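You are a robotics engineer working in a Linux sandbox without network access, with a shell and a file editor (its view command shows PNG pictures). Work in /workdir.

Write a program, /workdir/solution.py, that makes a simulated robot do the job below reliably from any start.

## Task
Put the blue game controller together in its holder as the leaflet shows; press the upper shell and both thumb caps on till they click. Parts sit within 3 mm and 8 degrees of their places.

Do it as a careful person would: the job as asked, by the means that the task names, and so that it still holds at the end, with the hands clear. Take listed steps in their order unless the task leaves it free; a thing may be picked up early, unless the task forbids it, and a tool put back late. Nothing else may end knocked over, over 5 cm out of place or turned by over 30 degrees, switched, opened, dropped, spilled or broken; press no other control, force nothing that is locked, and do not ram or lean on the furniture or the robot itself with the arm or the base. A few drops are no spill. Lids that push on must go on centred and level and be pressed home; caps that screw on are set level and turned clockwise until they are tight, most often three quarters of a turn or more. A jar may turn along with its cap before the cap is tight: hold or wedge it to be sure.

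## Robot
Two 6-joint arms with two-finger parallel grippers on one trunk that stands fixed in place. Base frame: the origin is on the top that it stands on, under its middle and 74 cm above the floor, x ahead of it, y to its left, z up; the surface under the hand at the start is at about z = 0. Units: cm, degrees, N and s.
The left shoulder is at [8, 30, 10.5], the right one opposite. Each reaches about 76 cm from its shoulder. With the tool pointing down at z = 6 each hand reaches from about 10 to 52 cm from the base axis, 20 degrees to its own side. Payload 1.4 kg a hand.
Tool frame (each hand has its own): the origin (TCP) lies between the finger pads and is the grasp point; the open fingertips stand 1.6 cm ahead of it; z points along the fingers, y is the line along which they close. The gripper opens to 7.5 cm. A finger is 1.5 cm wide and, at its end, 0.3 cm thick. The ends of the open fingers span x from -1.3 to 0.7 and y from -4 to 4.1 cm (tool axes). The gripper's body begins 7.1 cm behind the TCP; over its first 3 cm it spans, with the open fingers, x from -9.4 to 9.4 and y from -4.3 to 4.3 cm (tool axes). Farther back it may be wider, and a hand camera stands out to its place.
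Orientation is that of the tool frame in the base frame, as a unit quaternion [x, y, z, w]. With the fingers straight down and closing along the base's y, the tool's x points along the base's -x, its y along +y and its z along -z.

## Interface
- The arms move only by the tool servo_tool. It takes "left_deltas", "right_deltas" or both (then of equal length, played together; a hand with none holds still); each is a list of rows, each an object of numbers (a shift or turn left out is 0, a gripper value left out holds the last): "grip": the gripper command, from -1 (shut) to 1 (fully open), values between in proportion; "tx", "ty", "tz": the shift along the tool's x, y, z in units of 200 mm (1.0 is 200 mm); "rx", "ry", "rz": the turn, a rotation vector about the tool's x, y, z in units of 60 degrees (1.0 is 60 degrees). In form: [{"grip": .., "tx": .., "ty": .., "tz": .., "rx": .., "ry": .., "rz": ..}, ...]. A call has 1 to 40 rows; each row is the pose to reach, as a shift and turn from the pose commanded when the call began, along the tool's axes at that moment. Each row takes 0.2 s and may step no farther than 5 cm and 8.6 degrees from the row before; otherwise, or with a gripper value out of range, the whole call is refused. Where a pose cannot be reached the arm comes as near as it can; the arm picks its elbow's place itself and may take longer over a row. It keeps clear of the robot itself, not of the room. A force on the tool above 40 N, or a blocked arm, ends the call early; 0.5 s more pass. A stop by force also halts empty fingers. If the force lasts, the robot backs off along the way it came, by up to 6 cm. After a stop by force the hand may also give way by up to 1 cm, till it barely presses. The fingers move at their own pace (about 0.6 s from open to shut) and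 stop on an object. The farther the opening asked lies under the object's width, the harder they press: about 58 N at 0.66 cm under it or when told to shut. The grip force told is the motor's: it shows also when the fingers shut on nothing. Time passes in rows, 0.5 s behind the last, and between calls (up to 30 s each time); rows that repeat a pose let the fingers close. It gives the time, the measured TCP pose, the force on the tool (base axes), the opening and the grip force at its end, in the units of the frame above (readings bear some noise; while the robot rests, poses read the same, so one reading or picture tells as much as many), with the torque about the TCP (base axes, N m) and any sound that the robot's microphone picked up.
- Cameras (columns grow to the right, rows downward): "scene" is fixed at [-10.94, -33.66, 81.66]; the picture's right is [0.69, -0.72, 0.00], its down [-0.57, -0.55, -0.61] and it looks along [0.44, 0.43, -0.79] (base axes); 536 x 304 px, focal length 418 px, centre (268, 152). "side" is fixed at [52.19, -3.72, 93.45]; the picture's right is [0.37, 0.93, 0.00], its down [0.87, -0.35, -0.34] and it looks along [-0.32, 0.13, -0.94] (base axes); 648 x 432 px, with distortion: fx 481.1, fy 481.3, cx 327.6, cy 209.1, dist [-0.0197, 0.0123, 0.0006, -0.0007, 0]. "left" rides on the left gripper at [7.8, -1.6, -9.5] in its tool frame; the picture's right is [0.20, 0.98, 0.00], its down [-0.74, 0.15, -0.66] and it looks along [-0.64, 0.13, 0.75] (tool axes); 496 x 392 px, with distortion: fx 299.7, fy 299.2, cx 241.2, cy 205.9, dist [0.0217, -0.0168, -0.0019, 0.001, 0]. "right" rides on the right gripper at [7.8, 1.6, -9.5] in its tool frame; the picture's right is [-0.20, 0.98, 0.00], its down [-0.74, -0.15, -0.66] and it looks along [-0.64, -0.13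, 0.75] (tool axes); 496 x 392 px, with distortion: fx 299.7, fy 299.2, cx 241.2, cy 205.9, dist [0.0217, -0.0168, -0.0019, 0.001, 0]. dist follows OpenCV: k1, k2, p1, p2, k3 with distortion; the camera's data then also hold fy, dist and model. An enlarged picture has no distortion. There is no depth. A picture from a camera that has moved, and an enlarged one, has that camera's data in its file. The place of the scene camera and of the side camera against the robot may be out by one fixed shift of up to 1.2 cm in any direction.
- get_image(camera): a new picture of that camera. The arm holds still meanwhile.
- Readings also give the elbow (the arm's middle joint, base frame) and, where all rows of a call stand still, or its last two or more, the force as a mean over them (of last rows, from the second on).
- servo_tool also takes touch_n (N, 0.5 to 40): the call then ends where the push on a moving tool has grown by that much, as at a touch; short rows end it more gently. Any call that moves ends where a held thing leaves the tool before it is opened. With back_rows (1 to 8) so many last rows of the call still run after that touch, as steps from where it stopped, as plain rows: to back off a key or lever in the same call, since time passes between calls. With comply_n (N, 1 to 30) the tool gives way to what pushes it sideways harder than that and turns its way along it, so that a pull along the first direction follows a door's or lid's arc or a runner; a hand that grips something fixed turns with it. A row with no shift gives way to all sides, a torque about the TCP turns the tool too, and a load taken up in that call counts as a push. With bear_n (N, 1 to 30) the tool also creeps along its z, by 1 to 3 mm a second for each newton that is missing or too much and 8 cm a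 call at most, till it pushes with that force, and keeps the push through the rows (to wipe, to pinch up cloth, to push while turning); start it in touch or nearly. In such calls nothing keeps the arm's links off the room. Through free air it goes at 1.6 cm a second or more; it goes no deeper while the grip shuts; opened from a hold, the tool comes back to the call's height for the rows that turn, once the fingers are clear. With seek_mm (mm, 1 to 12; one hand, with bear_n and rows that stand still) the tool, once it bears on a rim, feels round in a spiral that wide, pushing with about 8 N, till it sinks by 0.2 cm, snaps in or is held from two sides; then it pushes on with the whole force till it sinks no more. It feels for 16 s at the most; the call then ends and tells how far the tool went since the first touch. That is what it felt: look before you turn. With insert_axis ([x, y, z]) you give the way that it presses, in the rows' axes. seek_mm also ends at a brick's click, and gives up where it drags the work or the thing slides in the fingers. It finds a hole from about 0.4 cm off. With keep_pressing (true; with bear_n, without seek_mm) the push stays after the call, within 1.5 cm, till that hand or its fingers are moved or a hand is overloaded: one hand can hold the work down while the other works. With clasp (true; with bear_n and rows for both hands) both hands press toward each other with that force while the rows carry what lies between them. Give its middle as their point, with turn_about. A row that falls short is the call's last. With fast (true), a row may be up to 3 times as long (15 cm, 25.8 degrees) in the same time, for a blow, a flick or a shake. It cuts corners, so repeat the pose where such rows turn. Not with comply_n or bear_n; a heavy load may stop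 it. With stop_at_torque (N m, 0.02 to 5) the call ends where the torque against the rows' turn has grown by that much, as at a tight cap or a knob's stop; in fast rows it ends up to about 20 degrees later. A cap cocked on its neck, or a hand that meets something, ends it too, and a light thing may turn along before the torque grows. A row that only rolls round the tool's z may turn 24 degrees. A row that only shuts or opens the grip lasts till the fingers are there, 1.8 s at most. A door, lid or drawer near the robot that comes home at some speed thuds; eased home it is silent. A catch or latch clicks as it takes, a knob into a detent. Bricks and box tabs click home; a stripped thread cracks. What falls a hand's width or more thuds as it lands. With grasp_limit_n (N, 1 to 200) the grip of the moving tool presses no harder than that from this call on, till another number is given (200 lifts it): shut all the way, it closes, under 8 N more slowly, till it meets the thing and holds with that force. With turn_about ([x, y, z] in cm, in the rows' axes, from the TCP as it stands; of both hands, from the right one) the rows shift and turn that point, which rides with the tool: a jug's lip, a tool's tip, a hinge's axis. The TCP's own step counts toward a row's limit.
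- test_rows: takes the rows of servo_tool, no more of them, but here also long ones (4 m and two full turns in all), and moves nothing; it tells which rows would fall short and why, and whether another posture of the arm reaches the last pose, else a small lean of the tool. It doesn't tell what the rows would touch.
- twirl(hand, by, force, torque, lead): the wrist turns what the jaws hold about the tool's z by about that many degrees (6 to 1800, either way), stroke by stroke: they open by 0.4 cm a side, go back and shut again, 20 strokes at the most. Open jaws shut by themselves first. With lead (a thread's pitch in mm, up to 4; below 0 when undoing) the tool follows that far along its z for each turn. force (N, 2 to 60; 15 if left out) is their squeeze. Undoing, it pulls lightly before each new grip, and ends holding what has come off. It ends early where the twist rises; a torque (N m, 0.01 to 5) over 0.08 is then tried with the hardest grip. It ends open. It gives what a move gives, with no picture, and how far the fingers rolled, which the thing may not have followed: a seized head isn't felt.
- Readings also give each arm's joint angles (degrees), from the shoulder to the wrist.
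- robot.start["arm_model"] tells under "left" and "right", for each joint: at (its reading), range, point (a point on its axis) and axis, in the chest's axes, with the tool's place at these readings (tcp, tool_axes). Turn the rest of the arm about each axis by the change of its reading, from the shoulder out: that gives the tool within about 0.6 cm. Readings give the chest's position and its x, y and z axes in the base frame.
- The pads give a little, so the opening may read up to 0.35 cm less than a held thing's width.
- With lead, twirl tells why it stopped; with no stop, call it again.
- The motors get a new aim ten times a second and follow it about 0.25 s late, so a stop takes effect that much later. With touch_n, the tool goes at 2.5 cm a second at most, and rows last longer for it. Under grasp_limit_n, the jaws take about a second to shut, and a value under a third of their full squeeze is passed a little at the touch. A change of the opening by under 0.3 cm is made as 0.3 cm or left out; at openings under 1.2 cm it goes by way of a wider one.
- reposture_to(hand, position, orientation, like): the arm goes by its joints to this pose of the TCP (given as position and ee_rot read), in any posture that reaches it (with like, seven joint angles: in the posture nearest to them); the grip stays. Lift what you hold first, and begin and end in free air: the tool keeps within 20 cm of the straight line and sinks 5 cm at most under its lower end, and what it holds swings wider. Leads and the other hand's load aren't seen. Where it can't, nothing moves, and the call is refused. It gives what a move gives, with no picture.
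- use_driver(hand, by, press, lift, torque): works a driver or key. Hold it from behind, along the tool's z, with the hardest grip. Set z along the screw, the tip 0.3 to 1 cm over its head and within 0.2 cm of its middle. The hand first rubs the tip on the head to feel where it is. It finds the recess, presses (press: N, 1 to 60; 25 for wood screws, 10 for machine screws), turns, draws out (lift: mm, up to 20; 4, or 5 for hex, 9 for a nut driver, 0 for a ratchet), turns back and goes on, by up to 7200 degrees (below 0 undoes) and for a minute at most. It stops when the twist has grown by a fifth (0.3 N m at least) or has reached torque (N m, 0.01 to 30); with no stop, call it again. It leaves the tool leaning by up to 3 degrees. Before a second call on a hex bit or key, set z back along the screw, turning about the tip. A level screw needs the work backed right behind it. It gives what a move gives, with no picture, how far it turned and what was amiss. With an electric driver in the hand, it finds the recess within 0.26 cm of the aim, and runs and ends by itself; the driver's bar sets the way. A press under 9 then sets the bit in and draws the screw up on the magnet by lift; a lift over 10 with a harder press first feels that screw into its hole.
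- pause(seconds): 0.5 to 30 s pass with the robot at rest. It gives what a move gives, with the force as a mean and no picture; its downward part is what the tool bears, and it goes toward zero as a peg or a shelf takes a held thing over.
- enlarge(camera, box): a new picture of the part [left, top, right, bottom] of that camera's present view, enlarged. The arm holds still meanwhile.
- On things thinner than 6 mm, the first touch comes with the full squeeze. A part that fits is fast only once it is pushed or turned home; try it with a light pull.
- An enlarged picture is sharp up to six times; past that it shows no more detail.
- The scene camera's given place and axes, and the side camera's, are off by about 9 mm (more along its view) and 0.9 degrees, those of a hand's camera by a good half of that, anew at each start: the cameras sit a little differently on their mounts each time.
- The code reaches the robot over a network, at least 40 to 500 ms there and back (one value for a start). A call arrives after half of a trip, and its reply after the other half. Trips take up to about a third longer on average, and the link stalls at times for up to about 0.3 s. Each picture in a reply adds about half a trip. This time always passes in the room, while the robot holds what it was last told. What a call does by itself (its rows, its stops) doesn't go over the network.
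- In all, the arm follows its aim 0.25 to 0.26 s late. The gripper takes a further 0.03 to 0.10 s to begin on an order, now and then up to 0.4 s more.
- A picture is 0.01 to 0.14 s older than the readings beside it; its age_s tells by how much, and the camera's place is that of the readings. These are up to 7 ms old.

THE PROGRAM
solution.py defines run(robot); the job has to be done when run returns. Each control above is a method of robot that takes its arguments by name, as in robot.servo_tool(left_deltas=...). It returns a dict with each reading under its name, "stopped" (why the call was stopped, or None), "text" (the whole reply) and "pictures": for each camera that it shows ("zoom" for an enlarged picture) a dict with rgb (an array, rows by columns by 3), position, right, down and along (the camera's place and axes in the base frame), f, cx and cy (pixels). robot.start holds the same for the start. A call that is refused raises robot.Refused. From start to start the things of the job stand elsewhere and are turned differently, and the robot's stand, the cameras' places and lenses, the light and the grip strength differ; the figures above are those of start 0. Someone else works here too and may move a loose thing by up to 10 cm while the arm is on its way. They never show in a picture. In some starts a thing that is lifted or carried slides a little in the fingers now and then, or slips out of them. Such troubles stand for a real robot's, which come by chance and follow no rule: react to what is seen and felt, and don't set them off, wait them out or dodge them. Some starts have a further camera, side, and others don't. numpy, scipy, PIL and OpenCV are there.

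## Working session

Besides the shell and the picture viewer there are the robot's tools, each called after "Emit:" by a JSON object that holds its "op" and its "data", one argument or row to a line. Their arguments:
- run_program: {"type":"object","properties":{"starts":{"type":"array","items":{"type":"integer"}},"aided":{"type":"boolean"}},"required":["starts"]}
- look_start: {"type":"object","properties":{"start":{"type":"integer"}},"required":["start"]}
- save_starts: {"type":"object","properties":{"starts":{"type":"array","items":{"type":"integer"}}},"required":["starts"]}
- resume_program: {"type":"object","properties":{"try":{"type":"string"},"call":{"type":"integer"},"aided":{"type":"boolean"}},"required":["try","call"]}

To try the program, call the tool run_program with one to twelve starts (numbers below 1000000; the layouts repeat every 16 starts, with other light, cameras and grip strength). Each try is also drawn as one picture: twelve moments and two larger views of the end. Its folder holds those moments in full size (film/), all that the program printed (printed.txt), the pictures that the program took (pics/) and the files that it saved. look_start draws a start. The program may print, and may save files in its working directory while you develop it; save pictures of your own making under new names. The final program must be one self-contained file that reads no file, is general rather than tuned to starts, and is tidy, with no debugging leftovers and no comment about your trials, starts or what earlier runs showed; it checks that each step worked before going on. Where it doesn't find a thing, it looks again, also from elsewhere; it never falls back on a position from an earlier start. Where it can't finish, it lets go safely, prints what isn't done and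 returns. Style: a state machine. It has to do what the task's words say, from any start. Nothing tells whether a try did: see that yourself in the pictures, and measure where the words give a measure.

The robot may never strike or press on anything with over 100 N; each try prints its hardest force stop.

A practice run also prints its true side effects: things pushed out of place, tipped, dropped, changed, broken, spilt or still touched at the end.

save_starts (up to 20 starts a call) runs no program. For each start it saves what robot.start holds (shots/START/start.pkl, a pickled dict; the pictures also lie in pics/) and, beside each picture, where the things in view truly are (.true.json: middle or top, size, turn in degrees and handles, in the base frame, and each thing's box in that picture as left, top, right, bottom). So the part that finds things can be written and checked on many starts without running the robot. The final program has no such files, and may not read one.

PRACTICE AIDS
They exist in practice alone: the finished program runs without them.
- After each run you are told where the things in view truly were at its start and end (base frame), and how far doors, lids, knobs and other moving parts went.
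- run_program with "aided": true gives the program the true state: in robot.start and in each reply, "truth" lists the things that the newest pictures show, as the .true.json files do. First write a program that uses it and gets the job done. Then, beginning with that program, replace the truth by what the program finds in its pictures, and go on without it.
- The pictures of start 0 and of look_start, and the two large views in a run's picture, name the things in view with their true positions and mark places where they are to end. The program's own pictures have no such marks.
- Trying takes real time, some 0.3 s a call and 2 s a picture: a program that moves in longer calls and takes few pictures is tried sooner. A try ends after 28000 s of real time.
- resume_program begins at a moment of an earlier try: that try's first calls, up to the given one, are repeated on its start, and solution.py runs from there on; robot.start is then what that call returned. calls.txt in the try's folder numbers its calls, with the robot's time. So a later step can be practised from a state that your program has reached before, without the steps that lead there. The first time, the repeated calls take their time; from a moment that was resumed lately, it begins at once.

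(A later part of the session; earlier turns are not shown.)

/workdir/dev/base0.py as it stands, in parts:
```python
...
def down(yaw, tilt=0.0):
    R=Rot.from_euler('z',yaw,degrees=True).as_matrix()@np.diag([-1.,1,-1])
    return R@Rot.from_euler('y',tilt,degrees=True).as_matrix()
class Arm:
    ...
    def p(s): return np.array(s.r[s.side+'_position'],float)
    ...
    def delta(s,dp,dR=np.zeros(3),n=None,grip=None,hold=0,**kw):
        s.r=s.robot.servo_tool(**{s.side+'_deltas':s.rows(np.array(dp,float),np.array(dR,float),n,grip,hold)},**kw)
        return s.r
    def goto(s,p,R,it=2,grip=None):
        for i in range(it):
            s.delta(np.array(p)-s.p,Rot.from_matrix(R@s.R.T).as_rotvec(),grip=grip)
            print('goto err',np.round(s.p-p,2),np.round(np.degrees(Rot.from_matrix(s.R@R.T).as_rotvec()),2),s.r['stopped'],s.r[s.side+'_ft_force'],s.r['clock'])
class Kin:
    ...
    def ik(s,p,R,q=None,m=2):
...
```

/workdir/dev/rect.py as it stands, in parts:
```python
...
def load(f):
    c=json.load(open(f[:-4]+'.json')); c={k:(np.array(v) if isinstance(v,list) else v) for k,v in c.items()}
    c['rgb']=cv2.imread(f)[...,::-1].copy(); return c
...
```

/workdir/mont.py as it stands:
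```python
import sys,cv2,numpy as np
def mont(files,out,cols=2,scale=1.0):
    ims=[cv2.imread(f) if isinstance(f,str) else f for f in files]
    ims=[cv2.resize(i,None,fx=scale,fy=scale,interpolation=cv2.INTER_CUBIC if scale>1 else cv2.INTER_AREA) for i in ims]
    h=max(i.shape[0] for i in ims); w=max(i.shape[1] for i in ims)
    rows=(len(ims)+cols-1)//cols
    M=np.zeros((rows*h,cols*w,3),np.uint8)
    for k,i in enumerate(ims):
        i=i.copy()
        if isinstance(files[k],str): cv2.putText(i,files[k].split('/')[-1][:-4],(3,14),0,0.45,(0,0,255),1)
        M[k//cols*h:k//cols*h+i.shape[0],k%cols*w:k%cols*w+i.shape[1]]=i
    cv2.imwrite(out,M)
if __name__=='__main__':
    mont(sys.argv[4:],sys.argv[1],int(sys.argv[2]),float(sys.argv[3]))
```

View /tmp/m.png

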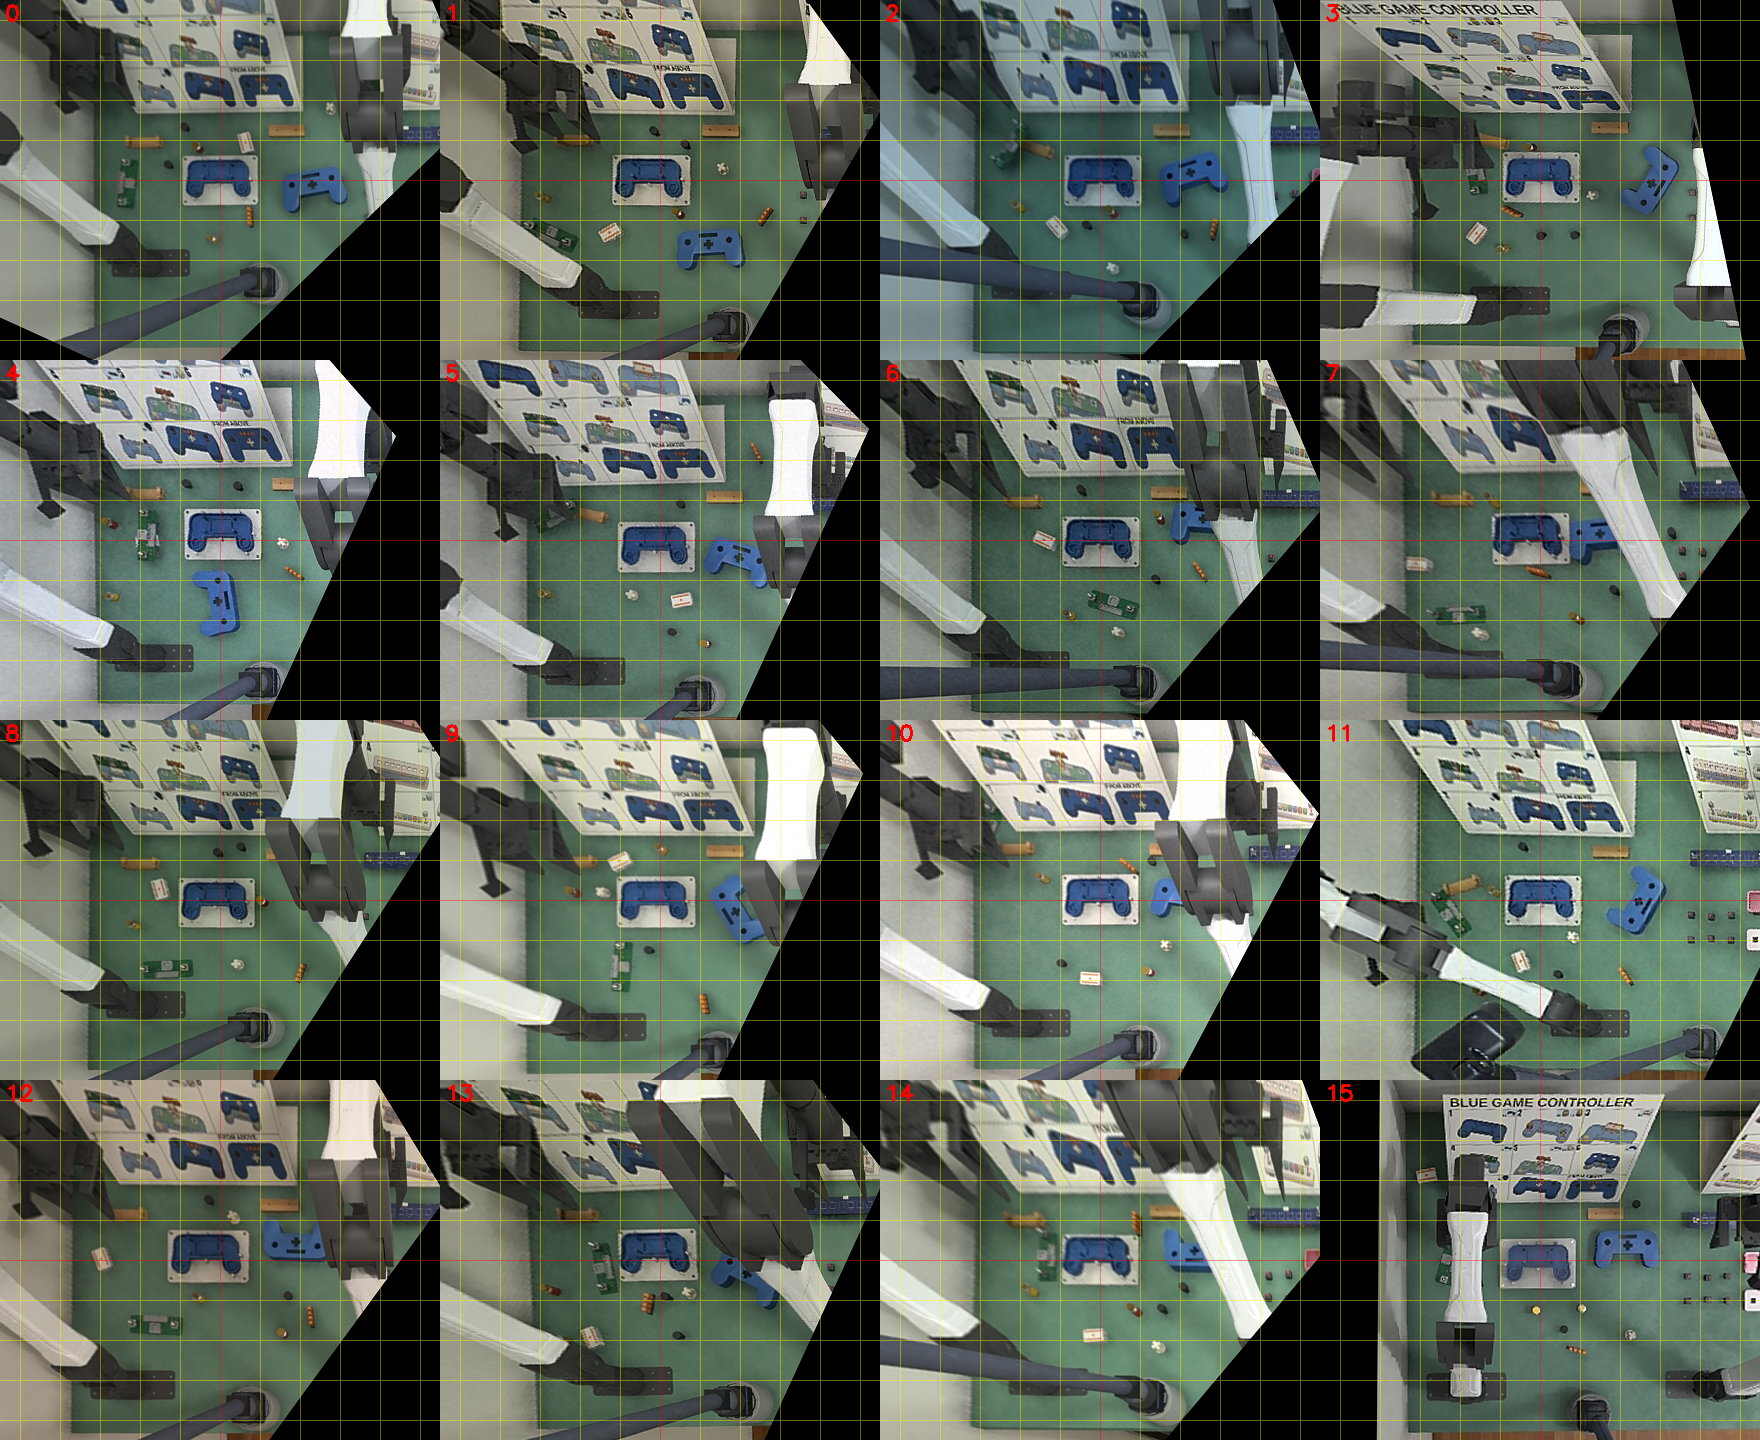

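```bash
cd /workdir; cat dev/base0.py > solution.py; cat >> solution.py <<'E'
def zoom_fixed(robot,cam,X,size):
    pic=robot.start['pictures'][cam]; H,W=pic['rgb'].shape[:2]
    d=np.array(X)-pic['position']; z=d@pic['along']
    u=pic['cx']+pic['f']*(d@pic['right'])/z; v=pic['cy']+pic['f']*(d@pic['down'])/z
    h=pic['f']*size/z/2; w=h*W/H
    u=np.clip(u,w,W-w); v=np.clip(v,h,H-h)
    return robot.enlarge(camera=cam,box=[float(max(0,u-w)),float(max(0,v-h)),float(min(W,u+w)),float(min(H,v+h))])['pictures']['zoom']
def run(robot):
    log=[]
    L=Arm(robot,'left'); Rr=Arm(robot,'right')
    L.k=Kin(robot,'left'); Rr.k=Kin(robot,'right')
    def rec(name,a,**kw): log.append(dict(name=name,side=a.side,read={k:v for k,v in a.r.items() if k not in('pictures','text')},**kw)); print(name,len(log)-1)
    for yaw in (53,-37,-127):
        L.goto([27,13,10],down(yaw),2)
        rec('grip',L,zoom=zoom_fixed(robot,'side',L.p+[0,0,14],36),zoom2=zoom_fixed(robot,'side',L.p+[0,0,4],16),top=zoom_fixed(robot,'scene',L.p+[0,0,14],36))
    L.goto([22,22,9],down(-20),2)
    for g in (1,0.5,0,-0.5,-0.8,-1):
        L.delta([0,0,0],grip=g,hold=2)
        rec('fing',L,pic=robot.get_image(camera='left')['pictures']['left'],zoom=robot.enlarge(camera='left',box=[110,110,360,310])['pictures']['zoom'])
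    L.delta([0,0,0],grip=1,hold=2)
    X=np.array([36.8,12,1])
    cam=np.array([7.8,-1.6,-9.5]); ray=np.array([-0.47,0.09,0.88])
    for yaw,tilt,h in [(0,0,24),(0,0,19),(30,0,22),(60,0,22),(0,20,26),(0,-20,22),(-30,0,22),(-30,35,25),(-60,0,22),(-90,0,22),(-90,20,24),(-120,0,22),(-90,0,19),(-30,0,22),(0,0,24),(0,0,19)]:
        R=down(yaw,tilt); p=X-R@(cam+ray*h)
        q,e=L.k.ik(p,R)
        if e>0.3 or p[2]<5: print('skip',yaw,tilt,p,e); continue
        L.goto(p+[0,0,max(0,10-p[2])],R,1); L.goto(p,R,1)
        rec('holder',L,pic=robot.get_image(camera='left')['pictures']['left'],zoom=robot.enlarge(camera='left',box=[90,30,410,283])['pictures']['zoom'])
    L.goto([25,20,14],down(-10,-30),1)
    rec('leaf',L,pic=robot.get_image(camera='left')['pictures']['left'],zoom=zoom_fixed(robot,'scene',[62,12,13],34),top=zoom_fixed(robot,'scene',[45,42,0],50),zoom2=zoom_fixed(robot,'side',[62,12,13],34))
    Rr.goto([30,-18,9],down(20),2)
    for g in (1,0,-1):
        Rr.delta([0,0,0],grip=g,hold=2)
        rec('fing',Rr,pic=robot.get_image(camera='right')['pictures']['right'],zoom=robot.enlarge(camera='right',box=[110,110,360,310])['pictures']['zoom'])
    pickle.dump(log,open('log.pkl','wb'))
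E
```

```text
(no output)
```

Emit:
{"op": "run_program", "data": {
  "starts": [15]
}}

```text
start 15: the program ran to its end; ended at 96 s after 104 calls; force stops 0; side effects: none; picture: runs/005_start15/film.png
truly, at the start (base frame, cm): red rumble motor middle [25.1, 12.7, 1.2], turned 132.0 degrees; yellow rumble motor middle [25.4, 1.3, 1.2], turned -96.0 degrees; battery pack middle [58.7, 39.5, 0.6], turned 100.0 degrees; controller board middle [37.7, 33.9, 1.1], turned 164.0 degrees; cross key middle [18.6, -11.1, 0.9], turned -39.0 degrees; orange key row middle [15.0, 2.5, 0.9], turned -106.0 degrees; upper controller shell middle [40.0, -10.1, 1.0], turned -90.0 degrees; thumb cap middle [20.3, 5.7, 0.9], turned -108.0 degrees; thumb cap middle [51.2, -12.6, 0.9], turned 27.0 degrees; small board rest middle [46.5, 31.0, 0.7], turned -90.0 degrees; key switch middle [32.8, -30.5, 0.8], turned -90.0 degrees; key switch middle [33.2, -25.5, 0.8], turned -90.0 degrees; keypad board middle [47.0, -35.0, 2.4], turned -90.0 degrees; key switch middle [33.2, -35.5, 0.8], turned -90.0 degrees; long board rest middle [47.0, -35.0, 0.7], turned -90.0 degrees; key switch middle [27.4, -30.5, 0.8], turned -90.0 degrees
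truly, at the end (base frame, cm): red rumble motor middle [25.1, 12.7, 1.2], turned 132.0 degrees; yellow rumble motor middle [25.4, 1.3, 1.2], turned -96.0 degrees; battery pack middle [58.7, 39.5, 0.6], turned 100.0 degrees; controller board middle [37.7, 33.9, 1.1], turned 164.0 degrees; cross key middle [18.6, -11.1, 0.9], turned -39.0 degrees; orange key row middle [15.0, 2.5, 0.9], turned -106.0 degrees; upper controller shell middle [40.0, -10.1, 1.0], turned -90.0 degrees; thumb cap middle [20.3, 5.7, 0.9], turned -108.0 degrees; thumb cap middle [51.2, -12.6, 0.9], turned 27.0 degrees; key switch middle [27.0, -25.5, 0.8], turned -90.0 degrees; key switch middle [33.2, -25.5, 0.8], turned -90.0 degrees; key switch middle [27.4, -30.5, 0.8], turned -90.0 degrees; key switch middle [32.8, -30.5, 0.8], turned -90.0 degrees; lower controller shell middle [36.8, 12.0, 1.7], turned -90.0 degrees; key switch middle [27.0, -35.5, 0.8], turned -90.0 degrees; key switch middle [33.2, -35.5, 0.8], turned -90.0 degrees
.8, -2.7] 38.0
goto err [ 0.   -0.03 -0.  ] [-0.11 -0.11  0.23] None [-1.3, 1.5, -0.3] 39.0
holder 9
goto err [-0.07  0.07 -0.04] [ 0.11  0.46 -0.23] None [-2.6, 0.9, -0.4] 40.9
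goto err [ 0.21 -0.09 -0.06] [-0.11 -0.11 -0.23] None [5.5, -2.1, 0.6] 42.0
holder 10
goto err [ 0.21 -0.08 -0.12] [0.33 0.09 0.27] None [4.4, -2.1, 1.2] 44.6
goto err [-0.03  0.05 -0.01] [-0.05 -0.25 -0.09] None [0.9, -0.3, -1.0] 45.6
holder 11
goto err [-0.17  0.04  0.14] [ 0.    0.   -0.41] None [4.8, -1.8, 1.4] 48.1
goto err [-0.12  0.07  0.09] [ 0.1   0.06 -0.1 ] None [-1.8, 0.0, -0.6] 49.0
holder 12
skip 0 20 [37.22278813 11.26       15.0848163 ] 20.83756368084206
goto err [ 0.18 -0.11 -0.11] [-0.35  0.08  0.64] None [-0.1, 0.3, -1.3] 52.4
goto err [ 0.09 -0.    0.08] [-0.09  0.19 -0.13] None [2.5, -1.2, 1.1] 53.4
holder 13
goto err [-0.1  -0.04  0.03] [-0.15 -0.55  0.09] None [-2.7, 1.0, -0.6] 56.1
goto err [-0.1  -0.02 -0.02] [ 0.36  0.02 -0.27] None [-1.5, 0.4, -1.2] 57.1
holder 14
skip -30 35 [39.88199147  9.47005605 13.50502748] 24.802626595913082
goto err [ 0.16  0.12 -0.18] [0.13 0.45 0.25] None [0.4, -0.7, 0.1] 59.7
goto err [-0.13  0.1  -0.07] [-0.04  0.16 -0.  ] None [-2.1, 2.8, -1.4] 60.6
holder 15
goto err [ 0.08 -0.11  0.1 ] [ 0.08 -0.08 -0.  ] None [-1.2, 1.0, -1.6] 63.2
goto err [ 0.03 -0.04  0.11] [ 0.08 -0.08 -0.  ] None [1.1, -0.4, 0.3] 64.2
holder 16
skip -90 20 [36.24       11.29585625 13.10945835] 7.015479949054293
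goto err [ 0.07  0.09 -0.04] [-0.04 -0.16  0.  ] None [-2.7, 0.7, -1.6] 66.7
goto err [-0.   -0.01 -0.02] [-0.04 -0.16 -0.1 ] None [1.2, -1.0, 0.4] 67.8
holder 17
goto err [-0.14  0.03  0.14] [-0.16 -0.   -0.16] None [-4.0, 3.3, -1.0] 70.3
goto err [ 0.06 -0.11  0.07] [-0.41 -0.24 -0.16] None [-0.3, -0.1, 1.5] 71.3
holder 18
goto err [-0.08 -0.1  -0.42] [ 0.54  0.69 -0.13] None [4.1, -3.1, 0.6] 74.6
goto err [0.04 0.01 0.04] [ 0.08 -0.14  0.2 ] None [-0.3, -0.5, 0.9] 75.6
holder 19
goto err [0.13 0.12 0.1 ] [-0.46 -0.34 -0.11] None [1.6, -1.2, 0.8] 78.1
goto err [-0.09  0.03  0.09] [-0.11  0.11  0.23] None [2.5, -1.1, 1.4] 79.1
holder 20
goto err [-0.2   0.1  -0.01] [ 0.34  0.11 -0.11] None [-1.0, -1.4, 0.2] 81.1
goto err [ 0.2  -0.16  0.23] [-0.11 -0.23  0.23] None [4.2, -4.2, 0.9] 82.2
holder 21
goto err [-0.11  0.06 -0.2 ] [0.25 0.68 0.43] None [-0.6, -0.4, -1.0] 84.7
leaf 22
goto err [0.08 0.15 0.06] [0.23 0.04 0.04] None [4.0, 1.5, 2.3] 88.1
goto err [-0.03 -0.04 -0.06] [ 0.09  0.13 -0.19] None [3.7, 2.2, 2.5] 89.1
fing 23
fing 24
fing 25
```

```bash
cd /workdir; cat > dev/rect2.py <<'E'
import numpy as np, cv2
def rectp(pic,O,ex,ey,x0,x1,y0,y1,ppc,step=1,gain=1.0):
    xs=np.arange(x0,x1,1/ppc); ys=np.arange(y0,y1,1/ppc)
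    X,Y=np.meshgrid(xs,ys)
    P=O+X[...,None]*ex+Y[...,None]*ey-pic['position']
    d=P@pic['along']; u=pic['cx']+pic['f']*(P@pic['right'])/d; v=pic['cy']+pic['f']*(P@pic['down'])/d
    im=cv2.remap(pic['rgb'],u.astype('f'),v.astype('f'),cv2.INTER_CUBIC)[...,::-1].copy()
    im=(255*(im/255.)**(1/gain)).astype('u1')
    o=im.copy()
    for x in range(int(np.ceil(x0/step))*step,int(x1)+1,step):
        px=int((x-x0)*ppc); cv2.line(o,(px,0),(px,im.shape[0]),(0,255,255),1); cv2.putText(im,str(x),(px+2,12),0,0.4,(0,0,255),1)
    for y in range(int(np.ceil(y0/step))*step,int(y1)+1,step):
        py=int((y-y0)*ppc); cv2.line(o,(0,py),(im.shape[1],py),(0,255,255),1); cv2.putText(im,str(y),(2,py-2),0,0.4,(0,0,255),1)
    return cv2.addWeighted(im,0.8,o,0.2,0)
E
python3 - <<'E'
import sys,pickle; sys.path.insert(0,'dev')
from rect2 import *; from mont import mont
from scipy.spatial.transform import Rotation as Rot
log=pickle.load(open('runs/005_start15/log.pkl','rb'))
ims=[]
for i,ax in ((0,1),(1,0),(2,1)):
    r=log[i]['read']; p=np.array(r['left_position']); R=Rot.from_quat(r['left_ee_rot']).as_matrix()
    ims.append(rectp(log[i]['zoom'],p,R[:,ax],R[:,2],-15,15,-32,4,19,2,1.6))
for i in (0,1,2):
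    ims.append(cv2.resize(log[i]['zoom2']['rgb'][...,::-1],None,fx=570/648,fy=570/648))
mont(ims,'/tmp/m.png',3,1)
a=cv2.imread('/tmp/m.png'); cv2.imwrite('/tmp/m.png',a[:1070])
E
```

```text
(no output)
```

View /tmp/m.png

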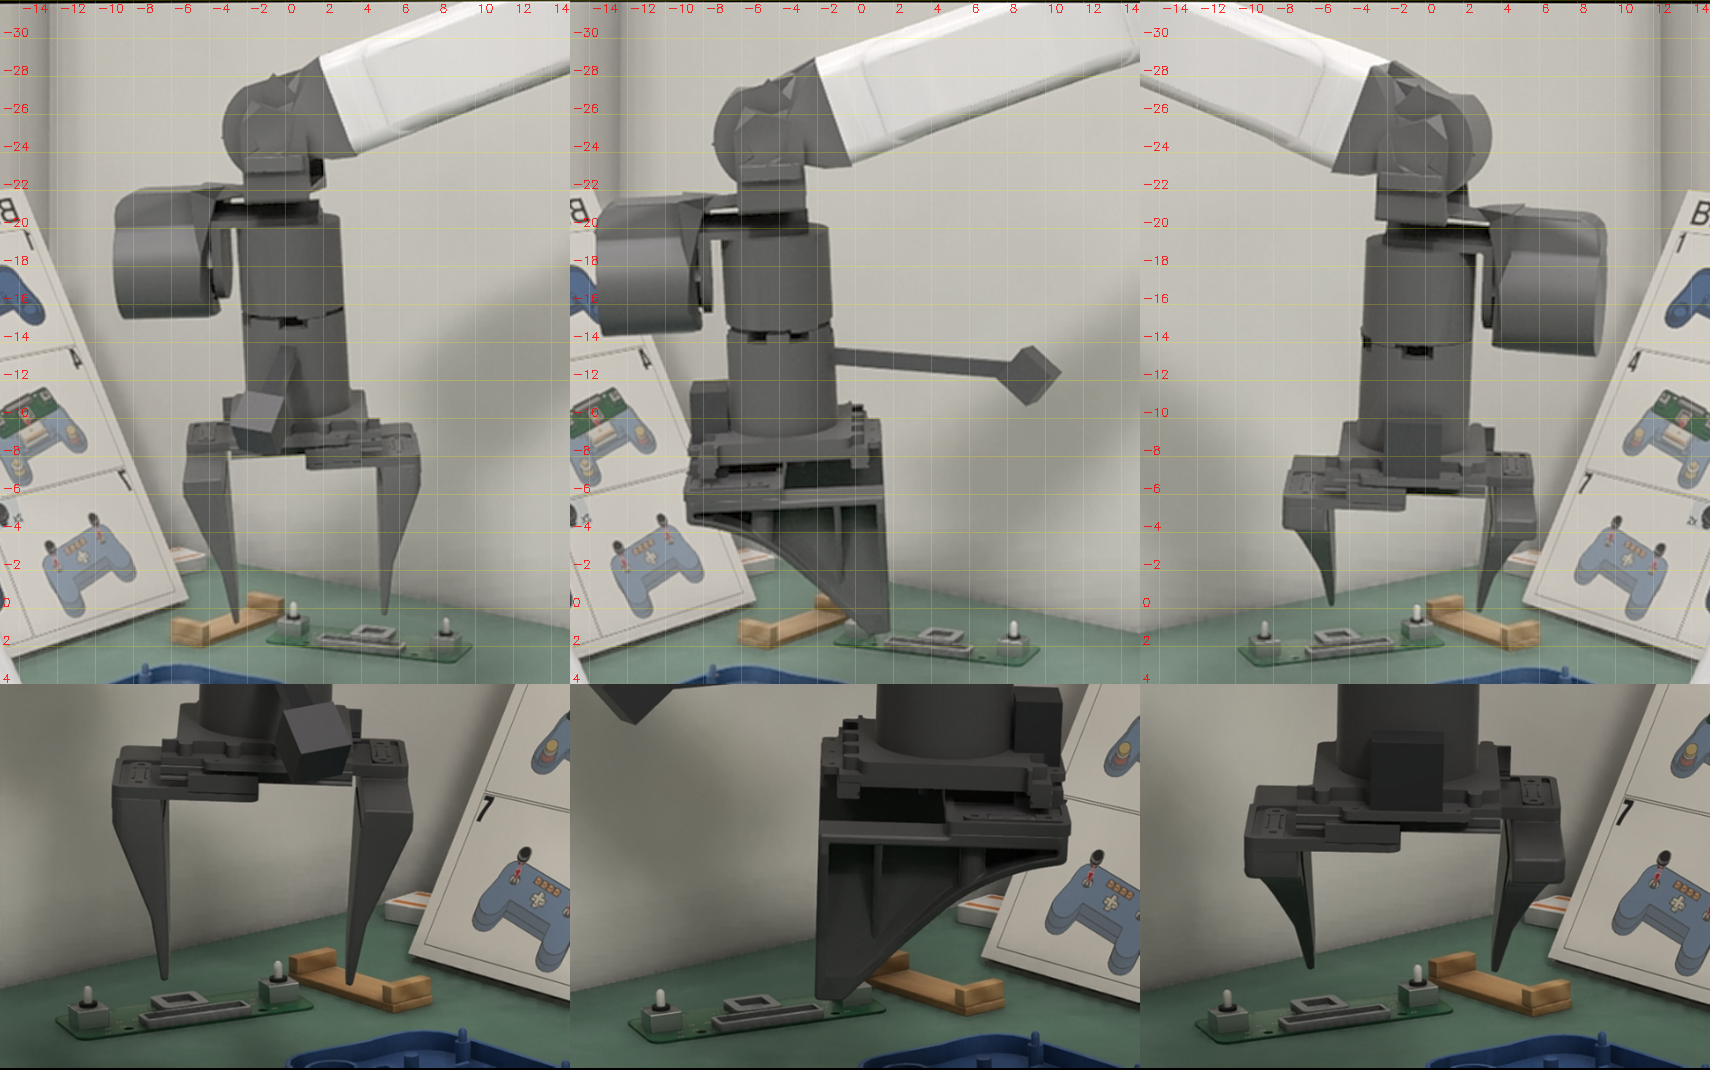

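```bash
cd /workdir; mkdir -p src; cat > src/a_head.py <<'E'
"""Assemble the blue game controller in its holder.

Every part is known as a small coloured mesh.  The hand cameras fit these meshes to the
edges in their pictures, which tells where a part lies, how it sits in the fingers and
where its seat is.  A state machine fetches, seats and checks one part after the other.
Units: cm, degrees, N.  Poses are 4x4 matrices.
"""
import itertools

import cv2
import numpy as np
from scipy import ndimage
from scipy.spatial.transform import Rotation


# ---------------------------------------------------------------- poses

def pose(position=(0, 0, 0), rotation=None):
    T = np.eye(4)
    T[:3, 3] = position
    if rotation is not None:
        T[:3, :3] = rotation
    return T


def turn(vector):
    """Rotation matrix of a rotation vector given in degrees."""
    return cv2.Rodrigues(np.radians(np.asarray(vector, float)))[0]


def turn_vector(rotation):
    return Rotation.from_matrix(rotation[:3, :3]).as_rotvec(degrees=True)


def flat(x=0.0, y=0.0, z=0.0, yaw=0.0):
    return pose((x, y, z), turn((0, 0, yaw)))


def inv(T):
    return pose(-T[:3, :3].T @ T[:3, 3], T[:3, :3].T)


def apply(T, points):
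    return np.asarray(points, float) @ T[:3, :3].T + T[:3, 3]


def yaw_of(T):
    return np.degrees(np.arctan2(T[1, 0] - T[0, 1], T[0, 0] + T[1, 1]))


def tilt_of(T):
    return np.degrees(np.arccos(np.clip(T[2, 2], -1, 1)))


def wrap(angle, period=360.0):
    return (angle + period / 2) % period - period / 2


def norm(vector):
    return float(np.linalg.norm(vector))


def nudged(T, step):
    """T shifted by step[:3] and turned about its own origin by step[3:]."""
    return pose(T[:3, 3] + step[:3], turn(step[3:]) @ T[:3, :3])


def step_between(A, B):
    """The step that nudges A onto B."""
    return np.r_[B[:3, 3] - A[:3, 3], turn_vector(B[:3, :3] @ A[:3, :3].T)]


E
cat > src/b_mesh.py <<'E'
# ---------------------------------------------------------------- meshes

def circle(radius, x=0.0, y=0.0, corners=20):
    a = np.arange(corners) * 2 * np.pi / corners
    radius *= 1 + (np.pi / corners) ** 2 / 3
    return np.c_[x + radius * np.cos(a), y + radius * np.sin(a)]


def oblong(length, width, x=0.0, y=0.0, radius=0.0):
    """Counter-clockwise outline of a rectangle, with rounded corners if a radius is given."""
    points = []
    for k, (sx, sy) in enumerate(((1, 1), (-1, 1), (-1, -1), (1, -1))):
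        for a in np.radians(90 * k + np.linspace(0, 90, 4 if radius else 1)):
            points.append((x + sx * (length / 2 - radius) + radius * np.cos(a),
                           y + sy * (width / 2 - radius) + radius * np.sin(a)))
    return np.array(points)


def cross(length, width, x=0.0, y=0.0):
    a, b = length / 2, width / 2
    quarter = np.array([a - 1j * b, a + 1j * b, b + 1j * b])
    points = np.concatenate([quarter * 1j ** k for k in range(4)])
    return np.c_[x + points.real, y + points.imag]


def inset(outline, by):
    side = np.roll(outline, -1, 0) - outline
    ahead = np.c_[-side[:, 1], side[:, 0]] / np.linalg.norm(side, axis=1)[:, None]
    behind = np.roll(ahead, 1, 0)
    return outline + by * (ahead + behind) / (1 + (ahead * behind).sum(1))[:, None]


def triangulate(outline):
    """Ear clipping of a counter-clockwise polygon."""
    def area(a, b, c):
        return (b[0] - a[0]) * (c[..., 1] - a[1]) - (b[1] - a[1]) * (c[..., 0] - a[0])

    left, triangles = list(range(len(outline))), []
    while len(left) > 2:
        for k in range(len(left)):
            ear = [left[k - 2], left[k - 1], left[k]]
            a, b, c = outline[ear]
            rest = outline[[i for i in left if i not in ear]]
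            inside = (area(a, b, rest) > 0) & (area(b, c, rest) > 0) & (area(c, a, rest) > 0)
            if area(a, b, c) > 0 and not inside.any():
                break
        triangles.append(ear)
        left.remove(ear[1])
    return triangles


class Mesh:
    """Coloured triangles, and the lines between them that may show as edges."""

    def __init__(self):
        self.points = np.zeros((0, 3))
        self.faces = np.zeros((0, 3), int)
        self.colours = np.zeros((0, 3))
        self.lines = np.zeros((0, 2), int)

    def loft(self, colour, *rings):
        """Skin rings of (outline, height[, colour from here on]) and close the last one."""
        n = len(rings[0][0])
        here = np.arange(n)
        after = (here + 1) % n
        for k, (outline, height, *paint) in enumerate(rings):
            colour = paint[0] if paint else colour
            first = len(self.points)
            self.points = np.vstack([self.points, np.c_[outline, np.broadcast_to(height, n)]])
            lines = [np.c_[here, after]]
            if k < len(rings) - 1:
                faces = np.vstack([np.c_[here, after, after + n], np.c_[here, after + n, here + n]])
                lines.append(np.c_[here, here + n])
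            else:
                faces = np.array(triangulate(outline))
            self.faces = np.vstack([self.faces, faces + first])
            self.lines = np.vstack([self.lines, np.vstack(lines) + first])
            self.colours = np.vstack([self.colours, np.tile(colour, (len(faces), 1))])
        return self

    def prism(self, colour, outline, foot, top):
        return self.loft(colour, (outline, foot), (outline, top))

    def patch(self, colour, outline, height):
        return self.loft(colour, (outline, height + 0.002))


E
cat > src/d_fit.py <<'E'
# ---------------------------------------------------------------- fitting meshes to pictures

# Log colour to (brightness, red-green, yellow-blue); brightness counts less, for shadows.
OPPONENT = np.array([[0.25, 0.25, 0.25], [0.9, -0.9, 0.0], [0.5, 0.5, -1.0]], np.float32)


def opponent(rgb):
    return np.log(np.asarray(rgb, np.float32) + 12) @ OPPONENT.T


class View:
    """A picture without distortion, and the pose of its camera."""

    def __init__(self, picture, camera_pose=None):
        self.rgb = np.asarray(picture["rgb"], np.float32)
        self.height, self.width = self.rgb.shape[:2]
        self.f = float(picture["f"])
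        self.centre = np.array([picture["cx"], picture["cy"]], float) - 0.5
        if picture.get("dist") is not None:
            K = np.array([[self.f, 0, self.centre[0]], [0, self.f, self.centre[1]], [0, 0, 1]])
            lens = K.copy()
            lens[1, 1] = picture.get("fy", self.f)
            maps = cv2.initUndistortRectifyMap(lens, np.asarray(picture["dist"], float), None, K,
                                               (self.width, self.height), cv2.CV_32FC1)
            self.rgb = cv2.remap(self.rgb, *maps, cv2.INTER_LINEAR, borderMode=cv2.BORDER_REPLICATE)
        if camera_pose is None:
            axes = np.c_[picture["right"], picture["down"], picture["along"]]
            camera_pose = pose(picture["position"], Rotation.from_matrix(axes).as_matrix())
        self.pose = camera_pose

    def project(self, points):
        """Pixels and depths of points."""
        local = apply(inv(self.pose), points)
        depth = local[..., 2]
        return self.centre + self.f * local[..., :2] / np.maximum(depth, 0.5)[..., None], depth

    def on_plane(self, pixels, height=0.0):
        rays = np.c_[(np.atleast_2d(pixels) - self.centre) / self.f, np.ones(len(np.atleast_2d(pixels)))]
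        rays = rays @ self.pose[:3, :3].T
        reach = (height - self.pose[2, 3]) / np.minimum(rays[:, 2], -1e-3)
        return self.pose[:3, 3] + rays * reach[:, None]

    def holds(self, pixels, margin=0.0):
        return ((pixels > margin) & (pixels < np.array([self.width, self.height]) - 1 - margin)).all(-1)

    def sample(self, pixels):
        pixels = np.asarray(pixels, np.float32)
        return cv2.remap(self.rgb, pixels[..., 0], pixels[..., 1], cv2.INTER_LINEAR,
                         borderMode=cv2.BORDER_REPLICATE)


class Render:
    """Tells which face of some placed meshes a view shows at a pixel."""

    def __init__(self, view, placed):
        corners = np.vstack([apply(T, mesh.points)[mesh.faces] for mesh, T in placed])
        colours = np.vstack([mesh.colours for mesh, _ in placed])
        owners = np.concatenate([np.full(len(mesh.faces), k) for k, (mesh, _) in enumerate(placed)])
        normals = np.cross(corners[:, 1] - corners[:, 0], corners[:, 2] - corners[:, 0])
        normals /= np.linalg.norm(normals, axis=1)[:, None] + 1e-12
        pixels, depth = view.project(corners)
        corner = np.concatenate([pixels, np.ones(pixels.shape[:2] + (1,))], -1)
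        keep = ((depth > 0.5).all(1) & (np.linalg.det(corner) < -0.02) & (pixels.max(1) > 0).all(1)
                & (pixels.min(1) < (view.width, view.height)).all(1))
        self.low, self.high = pixels[keep].min(1), pixels[keep].max(1)
        self.weights = np.linalg.inv(corner[keep])
        self.planes = np.vstack([np.einsum("fij,fj->fi", self.weights, 1 / depth[keep]), np.zeros(3)])
        shade = 0.62 + 0.38 * np.maximum(normals[keep, 2:], 0)
        self.colours = np.vstack([colours[keep] * shade, TABLE])
        self.owners = np.r_[owners[keep], -1]

    def faces_at(self, pixels):
        """Index of the nearest face at each pixel; -1 is the table."""
        x, y = pixels[:, :1].astype(np.float32), pixels[:, 1:].astype(np.float32)
        point, face = np.nonzero((x >= self.low[:, 0]) & (x <= self.high[:, 0])
                                 & (y >= self.low[:, 1]) & (y <= self.high[:, 1]))
        where = np.c_[pixels[point], np.ones(len(point))]
        inside = (np.einsum("ni,nij->nj", where, self.weights[face]) > -1e-6).all(1)
        order = np.argsort((where[inside] * self.planes[face[inside]]).sum(1))
        found = np.full(len(pixels), -1)
        found[point[inside][order]] = face[inside][order]
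        return found

    def nearness(self, faces, pixels):
        return (np.c_[pixels, np.ones(len(pixels))] * self.planes[faces]).sum(1)


class Edges:
    """Points on the edges that a placed mesh should show in a view, with their colour steps."""

    def __init__(self, view, mesh, T, others=(), spacing=4.0):
        self.view = view
        ends, depth = view.project(apply(T, mesh.points)[mesh.lines])
        along = ends[:, 1] - ends[:, 0]
        length = np.linalg.norm(along, axis=1) * (depth > 0.5).all(1)
        spacing = max(spacing, np.minimum(length, 500).sum() / 5000)
        total = np.cumsum(np.minimum(length, 2000))
        marks = np.arange(spacing / 2, total[-1], spacing)
        line = np.searchsorted(total, marks)
        share = 1 - (total[line] - marks) / np.minimum(length[line], 2000)
        start, end = mesh.points[mesh.lines[line].T]
        points = start + share[:, None] * (end - start)
        pixels, depth = view.project(apply(T, points))
        normals = np.c_[along[line, 1], -along[line, 0]] / length[line, None]

        render = Render(view, [(mesh, T), *others])
        front, back = render.faces_at(pixels + 1.5 * normals), render.faces_at(pixels - 1.5 * normals)
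        nearest = np.maximum(render.nearness(front, pixels), render.nearness(back, pixels))
        steps = opponent(render.colours[front]) - opponent(render.colours[back])
        size = np.linalg.norm(steps, axis=1)
        keep = view.holds(pixels, 3) & (np.abs(nearest * depth - 1) * depth < 0.02) & (size > 0.1)
        self.line, self.share = line[keep], share[keep]
        self.points, self.pixels, self.normals = points[keep], pixels[keep], normals[keep]
        self.size, self.steps = size[keep], steps[keep] / size[keep, None]

    def __len__(self):
        return len(self.points)

    def strength(self, gradient, axes=1):
        """0..1: how well colour gradients, indexed by point first, agree with the steps."""
        extra = (slice(None),) + (None,) * axes
        along = np.maximum((gradient * self.steps[extra]).sum(-1), 0)
        along *= along ** 2 / ((gradient ** 2).sum(-1) + 1e-6)
        return along ** 2 / (along ** 2 + (0.012 + 0.05 * self.size[extra]) ** 2)

    def search(self, reach):
        """Find the likeliest edges across each point: their offsets in pixels and strengths."""
        offsets = np.arange(-int(reach) - 4, int(reach) + 4.5, 0.5)
        across = self.pixels[:, None] + offsets[:, None] * self.normals[:, None]
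        tangent = self.normals[:, None, ::-1] * (1, -1)
        colour = sum(self.view.sample(across + k * tangent) for k in (-1.5, 0, 1.5)) / 3
        slope = 2 * ndimage.gaussian_filter1d(colour, 1.6, axis=1, order=1)
        strength = self.strength((slope / (colour + 12)) @ OPPONENT.T)
        steepness = np.linalg.norm(slope, axis=2)
        before, here, after = steepness[:, :-2], steepness[:, 1:-1], steepness[:, 2:]
        peaks = strength[:, 1:-1] * ((here > before) & (here >= after))
        exact = offsets[1:-1] + 0.25 * (after - before) / np.maximum(2 * here - before - after, 1e-6)
        best = np.argsort(-peaks, axis=1)[:, :4]
        self.offsets = np.take_along_axis(exact, best, 1)
        self.strengths = np.take_along_axis(peaks, best, 1)

    def match(self, T, spread):
        """Distance of each point, placed by T, to its likeliest edge, and the belief in it."""
        pixels, _ = self.view.project(apply(T, self.points))
        gaps = self.offsets - ((pixels - self.pixels) * self.normals).sum(1)[:, None]
        belief = self.strengths * np.exp(-0.5 * (gaps / spread) ** 2)
        best = belief.argmax(1)[:, None]
        return np.take_along_axis(gaps, best, 1)[:, 0], np.take_along_axis(belief, best, 1)[:, 0]

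    def jacobian(self, T):
        """Pixels that each point moves across its edge for each unit of a step of T."""
        world = apply(T, self.points)
        pixels, depth = self.view.project(world)
        local = np.c_[self.view.f * self.normals, -((pixels - self.view.centre) * self.normals).sum(1)]
        shift = (local / depth[:, None]) @ self.view.pose[:3, :3].T
        return np.c_[shift, np.radians(np.cross(world - T[:3, 3], shift))]


class Fit:
    """The pose at which a mesh best explains the edges in some views.

    `slack` holds the standard deviations of the guess (three shifts, three turns).  `score`
    is the share of the expected edges that were found, `doubt` the deviations that remain.
    """

    def __init__(self, views, mesh, guess, slack, others=(), reach=8.0):
        prior = np.diag(1 / np.asarray(slack, float) ** 2)
        self.pose, self.score, self.count, self.doubt = guess, 0.0, 0, np.asarray(slack, float)
        for spreads in ((reach, reach, reach / 1.5, reach / 2), (reach / 2, reach / 3, 2, 1.5), (1.5, 1, 1)):
            edges = [e for e in (Edges(v, mesh, self.pose, others) for v in views) if len(e) > 5]
            if not edges:
                self.score = 0.0
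                return
            for e in edges:
                e.search(1.5 * spreads[0])
            for spread in spreads:
                gap, belief = np.hstack([e.match(self.pose, spread) for e in edges])
                J = np.vstack([e.jacobian(self.pose) for e in edges])
                weighted = J.T * belief / max(1.0, spread / 2) ** 2
                information = weighted @ J + prior
                pull = weighted @ gap + prior @ step_between(self.pose, guess)
                self.pose = nudged(self.pose, np.linalg.solve(information, pull))
        belief = np.concatenate([e.match(self.pose, 1.2)[1] for e in edges])
        self.score, self.count = float(belief.mean()), len(belief)
        self.doubt = np.sqrt(np.diag(np.linalg.inv(information)))


def sweep(view, mesh, guesses, radius, others=(), keep=1):
    """Slide the edges of each guessed pose over the picture, by up to `radius` cm.

    Gives the best (score, pose) pairs; the poses keep their heights.
    """
    depth = view.project(guesses[0][:3, 3])[1]
    cell = max(1.0, view.f / depth * np.ptp(mesh.points[:, :2], axis=0).max() / 70, view.f / depth * radius / 28)
    colours = opponent(cv2.GaussianBlur(view.rgb, (0, 0), 0.7 * cell))
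    rows, columns = int(view.height / cell), int(view.width / cell)
    shrink = np.float32([[cell, 0, 0], [0, cell, 0]])
    colours = cv2.warpAffine(colours, shrink, (columns, rows), flags=cv2.INTER_LINEAR | cv2.WARP_INVERSE_MAP)
    span = int(radius * view.f / depth / cell) + 1
    slopes = [np.pad(g, ((span + 1,) * 2, (span + 1,) * 2, (0, 0))) for g in np.gradient(colours, axis=(1, 0))]
    windows = [np.lib.stride_tricks.sliding_window_view(g, (2 * span + 1,) * 2, (0, 1)) for g in slopes]
    results = []
    for guess in guesses:
        edges = Edges(view, mesh, guess, others, spacing=max(2.5, 2 * cell))
        if len(edges) < 8:
            continue
        x, y = np.round(edges.pixels / cell).astype(int).T + 1
        normals = edges.normals.astype(np.float32)[:, :, None, None, None]
        gradient = np.moveaxis(windows[0][y, x] * normals[:, 0] + windows[1][y, x] * normals[:, 1], 1, -1)
        scores = edges.strength(0.6 * gradient, axes=2).mean(0)
        row, column = np.unravel_index(scores.argmax(), scores.shape)
        middle = apply(guess, edges.points.mean(0))
        shifted = view.project(middle)[0] + cell * np.array([column - span, row - span])
        shift = view.on_plane(shifted, middle[2])[0] - middle
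        results.append((float(scores.max()), pose(shift) @ guess))
    return sorted(results, key=lambda r: -r[0])[:keep]


E
cat > dev/models.py <<'E'
TABLE=(85,125,100); BLUE=(55,100,170); DEEP_BLUE=(42,78,135); PLATE=(200,200,195); STEEL=(150,150,150)
PAR={}
PAR['holder']=dict(pl=19.0,pw=12.2,pr=1.0,ph=0.6,py=0.0,sx=8.65,sy=5.3,sr=0.37,pinr=0.35,pinr2=0.3,pinh=1.8,pinh1=1.5,p1x=4.5,p1y=4.98,p2y=-1.5,p3x=8.1,p3y=-0.15,p4x=6.3,p4y=-4.95,
  wall=0.24,rim=2.1,floor=0.8,ringx=5.95,ringy=-2.45,ro=1.27,ri=1.05,ringh=1.5,bayy=1.75,bayl=4.95,bayw=3.1,ribt=0.22,ribh=1.25,ribl=4.35,ribs=2.35,
  postx=3.55,posty1=0.15,posty2=3.25,postr=0.37,posth=2.05,pegr=0.17,pegh=2.5,pegr2=0.1,pegh2=2.7,
  bar_lo=-1.08,bar_hi=4.55,bar_x=7.5,bar_r=2.2,gx=6.05,gy=-2.65,gr=1.9,kx=7.48,ky=0.9,nx=4.0)
def shell_outline(p):
    a=np.radians(np.linspace(188,368,9))
    grip=np.c_[p['gx']+p['gr']*np.cos(a),p['gy']+p['gr']*np.sin(a)]
    a=np.radians(np.linspace(0,90,6))
    cor=np.c_[p['bar_x']-p['bar_r']+p['bar_r']*np.cos(a),p['bar_hi']-p['bar_r']+p['bar_r']*np.sin(a)]
    half=np.vstack([[p['nx'],p['bar_lo']],grip,[p['kx'],p['ky']],cor])
    if 'v0x' in p: half=np.array([[p[f'v{i}x'],p[f'v{i}y']] for i in range(sum(k[0]=='v' and k[-1]=='x' for k in p))])
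    return np.vstack([half,half[::-1]*(-1,1)])
def m_holder(p):
    m=Mesh(); h=p['ph']
    m.prism(PLATE,oblong(p['pl'],p['pw'],0,p['py'],p['pr']),0,h)
    pins=[(0,p['p1y']),(0,p['p2y'])]
    for s in (1,-1):
        for t in (1,-1): m.patch(STEEL,circle(p['sr'],s*p['sx'],p['py']+t*p['sy'],12),h)
        pins+=[(s*p['p1x'],p['p1y']),(s*p['p3x'],p['p3y']),(s*p['p4x'],p['p4y'])]
    for x,y in pins:
        m.loft(PLATE,(circle(p['pinr'],x,y,10),h),(circle(p['pinr'],x,y,10),p['pinh1']),(circle(p['pinr2'],x,y,10),p['pinh']))
    o=shell_outline(p); i=inset(o,p['wall']); f=p['floor']
    m.loft(BLUE,(o,h),(o,p['rim']),(i,p['rim']),(i,f,DEEP_BLUE))
    for s in (1,-1):
        a,b=circle(p['ro'],s*p['ringx'],p['ringy']),circle(p['ri'],s*p['ringx'],p['ringy'])
        m.loft(BLUE,(a,f),(a,p['ringh']),(b,p['ringh']),(b,f+0.01,DEEP_BLUE))
        m.prism(BLUE,oblong(p['ribl'],p['ribt'],0,p['bayy']+s*(p['bayw']+p['ribt'])/2),f,p['ribh'])
        m.prism(BLUE,oblong(p['ribt'],p['ribs'],s*(p['bayl']+p['ribt'])/2,p['bayy']),f,p['ribh'])
        for y in (p['posty1'],p['posty2']): m.prism(BLUE,circle(p['postr'],s*p['postx'],y,12),f,p['posth'])
        c=circle(p['pegr'],s*p['postx'],p['posty2'],10)
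        m.loft(BLUE,(c,p['posth']),(c,p['pegh']),(circle(p['pegr2'],s*p['postx'],p['posty2'],10),p['pegh2']))
    return m
E
cat > dev/lib.py <<'E'
import pickle,sys,time,json,os
sys.path.insert(0,'/workdir')
from mont import mont
for f in ('src/a_head.py','src/b_mesh.py','src/d_fit.py','dev/models.py'): exec(open('/workdir/'+f).read())
np.set_printoptions(precision=2,suppress=True,linewidth=200)
def draw(view,mesh,T,others=(),scale=2,im=None,crop=False):
    if im is None: im=cv2.resize(np.clip(view.rgb,0,255).astype('u1')[...,::-1],None,fx=scale,fy=scale,interpolation=cv2.INTER_CUBIC)
    e=Edges(view,mesh,T,others,spacing=3)
    if len(e):
        e.search(3); g,b=e.match(T,1.2)
        for p,bb in zip(e.pixels,b):
            q=tuple(np.round((p+0.5)*scale-0.5).astype(int))
            cv2.circle(im,q,1 if scale>1.4 else 0,(0,255,0) if bb>0.4 else (0,0,255),-1)
    return im
E
cat > dev/t1.py <<'E'
exec(open('/workdir/dev/lib.py').read())
m=m_holder(PAR['holder']); print(len(m.faces),len(m.lines))
ims=[];out=[]
for f,H in (('runs/004_start0/log.pkl',(26.8,12)),('runs/005_start15/log.pkl',(36.8,12))):
    log=pickle.load(open(f,'rb')); T0=flat(*H,0,-90)
    for i,l in enumerate(log):
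        if l['name'] not in('holder','lower controller shell'): continue
        t=time.time()
        v0=View(l['pic']); v=View(l['zoom'])
        s,T=sweep(v0,m,[T0@flat(yaw=a) for a in (-4,0,4)],4)[0]
        F=Fit([v0],m,T,[2,2,2,5,5,5],reach=8)
        F=Fit([v0,v],m,F.pose,[2,2,2,5,5,5],reach=4)
        r=l['read']; tool=pose(r['left_position'],Rotation.from_quat(r['left_ee_rot']).as_matrix())
        true=T0@inv(F.pose)@tool
        print(i,round(s,2),round(F.score,2),F.count,step_between(tool,true),'tool-frame',turn_vector(inv(tool)@true),np.array(r['left_joint angles']).round(0),round(time.time()-t,1))
        ims.append(draw(v,m,F.pose,scale=1.7)); out.append((f,i,F.pose))
pickle.dump(out,open('dev/holder_poses.pkl','wb'))
mont([ims[k] for k in (0,1,5,11)],'/tmp/m.png',2,1)
E
python3 dev/t1.py
```

```text
1254 1306
0 0.51 0.44 2826 [-0.45 -0.03  0.03 -1.86 -0.32 -0.14] tool-frame [ 1.2  -1.45  0.14] [42.  8.  0. 97. 75. 90.  1.] 0.5
1 0.48 0.41 2503 [-0.44  0.09  0.43 -1.78  0.5  -0.61] tool-frame [ 1.78 -0.79 -0.06] [ 42. -21.   0. 125.  54.  90.   1.] 0.5
2 0.36 0.46 2690 [-0.84 -0.75  0.16 -1.75 -0.72 -0.59] tool-frame [1.88 0.23 0.59] [ 35.   4.   0. 101.  75.  90.  64.] 0.4
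3 0.52 0.49 2334 [-0.13 -0.15 -0.12 -2.18 -2.32  0.04] tool-frame [-2.94 -1.22 -0.03] [ 47.   3.   0. 102.  75.  90. -63.] 0.4
9 0.42 0.47 2772 [ 0.9   0.04  0.03  5.    2.6  -0.35] tool-frame [-5.01  2.58  0.35] [30. 21.  0. 79. 80. 90. 30.] 0.5
10 0.42 0.41 3139 [ 0.69  0.23  0.08  3.65  2.78 -0.99] tool-frame [-3.63  2.79  0.99] [28. 26.  0. 82. 71. 90. 28.] 0.5
11 0.38 0.45 2512 [ 0.92  0.24 -0.39  5.29  1.9  -0.32] tool-frame [-5.53 -0.99  0.35] [28. 21.  0. 83. 76. 90. 58.] 0.5
12 0.37 0.46 2269 [ 0.81  0.52 -0.55  5.15  1.52 -0.53] tool-frame [-3.89 -3.7   0.53] [27. 20.  0. 85. 75. 90. 87.] 0.4
13 0.4 0.39 2607 [0.82 0.43 0.03 4.48 2.73 0.51] tool-frame [-4.38  2.74  1.03] [ 38.   2.   0. 109.  53. 102.  36.] 0.5
14 0.46 0.44 2887 [ 0.56  0.05  0.16  4.49  2.2  -0.17] tool-frame [-2.77  4.16  0.18] [31. 23.  0. 81. 77. 90.  1.] 0.5
15 0.45 0.45 2593 [ 0.2   0.33 -0.03  3.97  0.95  0.09] tool-frame [-1.16  3.92 -0.1 ] [ 32.  22.   0.  82.  76.  90. -28.] 0.5
16 0.45 0.5 2460 [-0.1   0.44  0.11  4.2   1.18 -0.19] tool-frame [1.18 4.2  0.19] [ 33.  20.   0.  84.  76.  90. -57.] 0.5
17 0.44 0.48 2554 [-0.46  0.82 -0.06  3.55 -0.22  0.14] tool-frame [ 1.59  3.19 -0.13] [ 33.  18.   0.  88.  74.  90. -87.] 0.5
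18 0.46 0.47 2576 [-0.02  0.58  0.17  4.4   1.39 -0.14] tool-frame [1.4  4.4  0.15] [ 35.  23.   0.  87.  70.  90. -55.] 0.5
19 0.46 0.44 2889 [ 0.53 -0.    0.13  4.55  2.33 -0.24] tool-frame [-2.79  4.28  0.26] [31. 23.  0. 80. 76. 90.  1.] 0.5
20 0.42 0.47 2772 [ 0.94  0.1   0.01  4.94  2.6  -0.28] tool-frame [-4.95  2.58  0.27] [30. 21.  0. 79. 80. 90. 30.] 0.5
21 0.41 0.42 3127 [ 0.69  0.26  0.1   3.58  2.73 -1.  ] tool-frame [-3.59  2.72  1.01] [28. 26.  0. 82. 72. 90. 28.] 0.5
```

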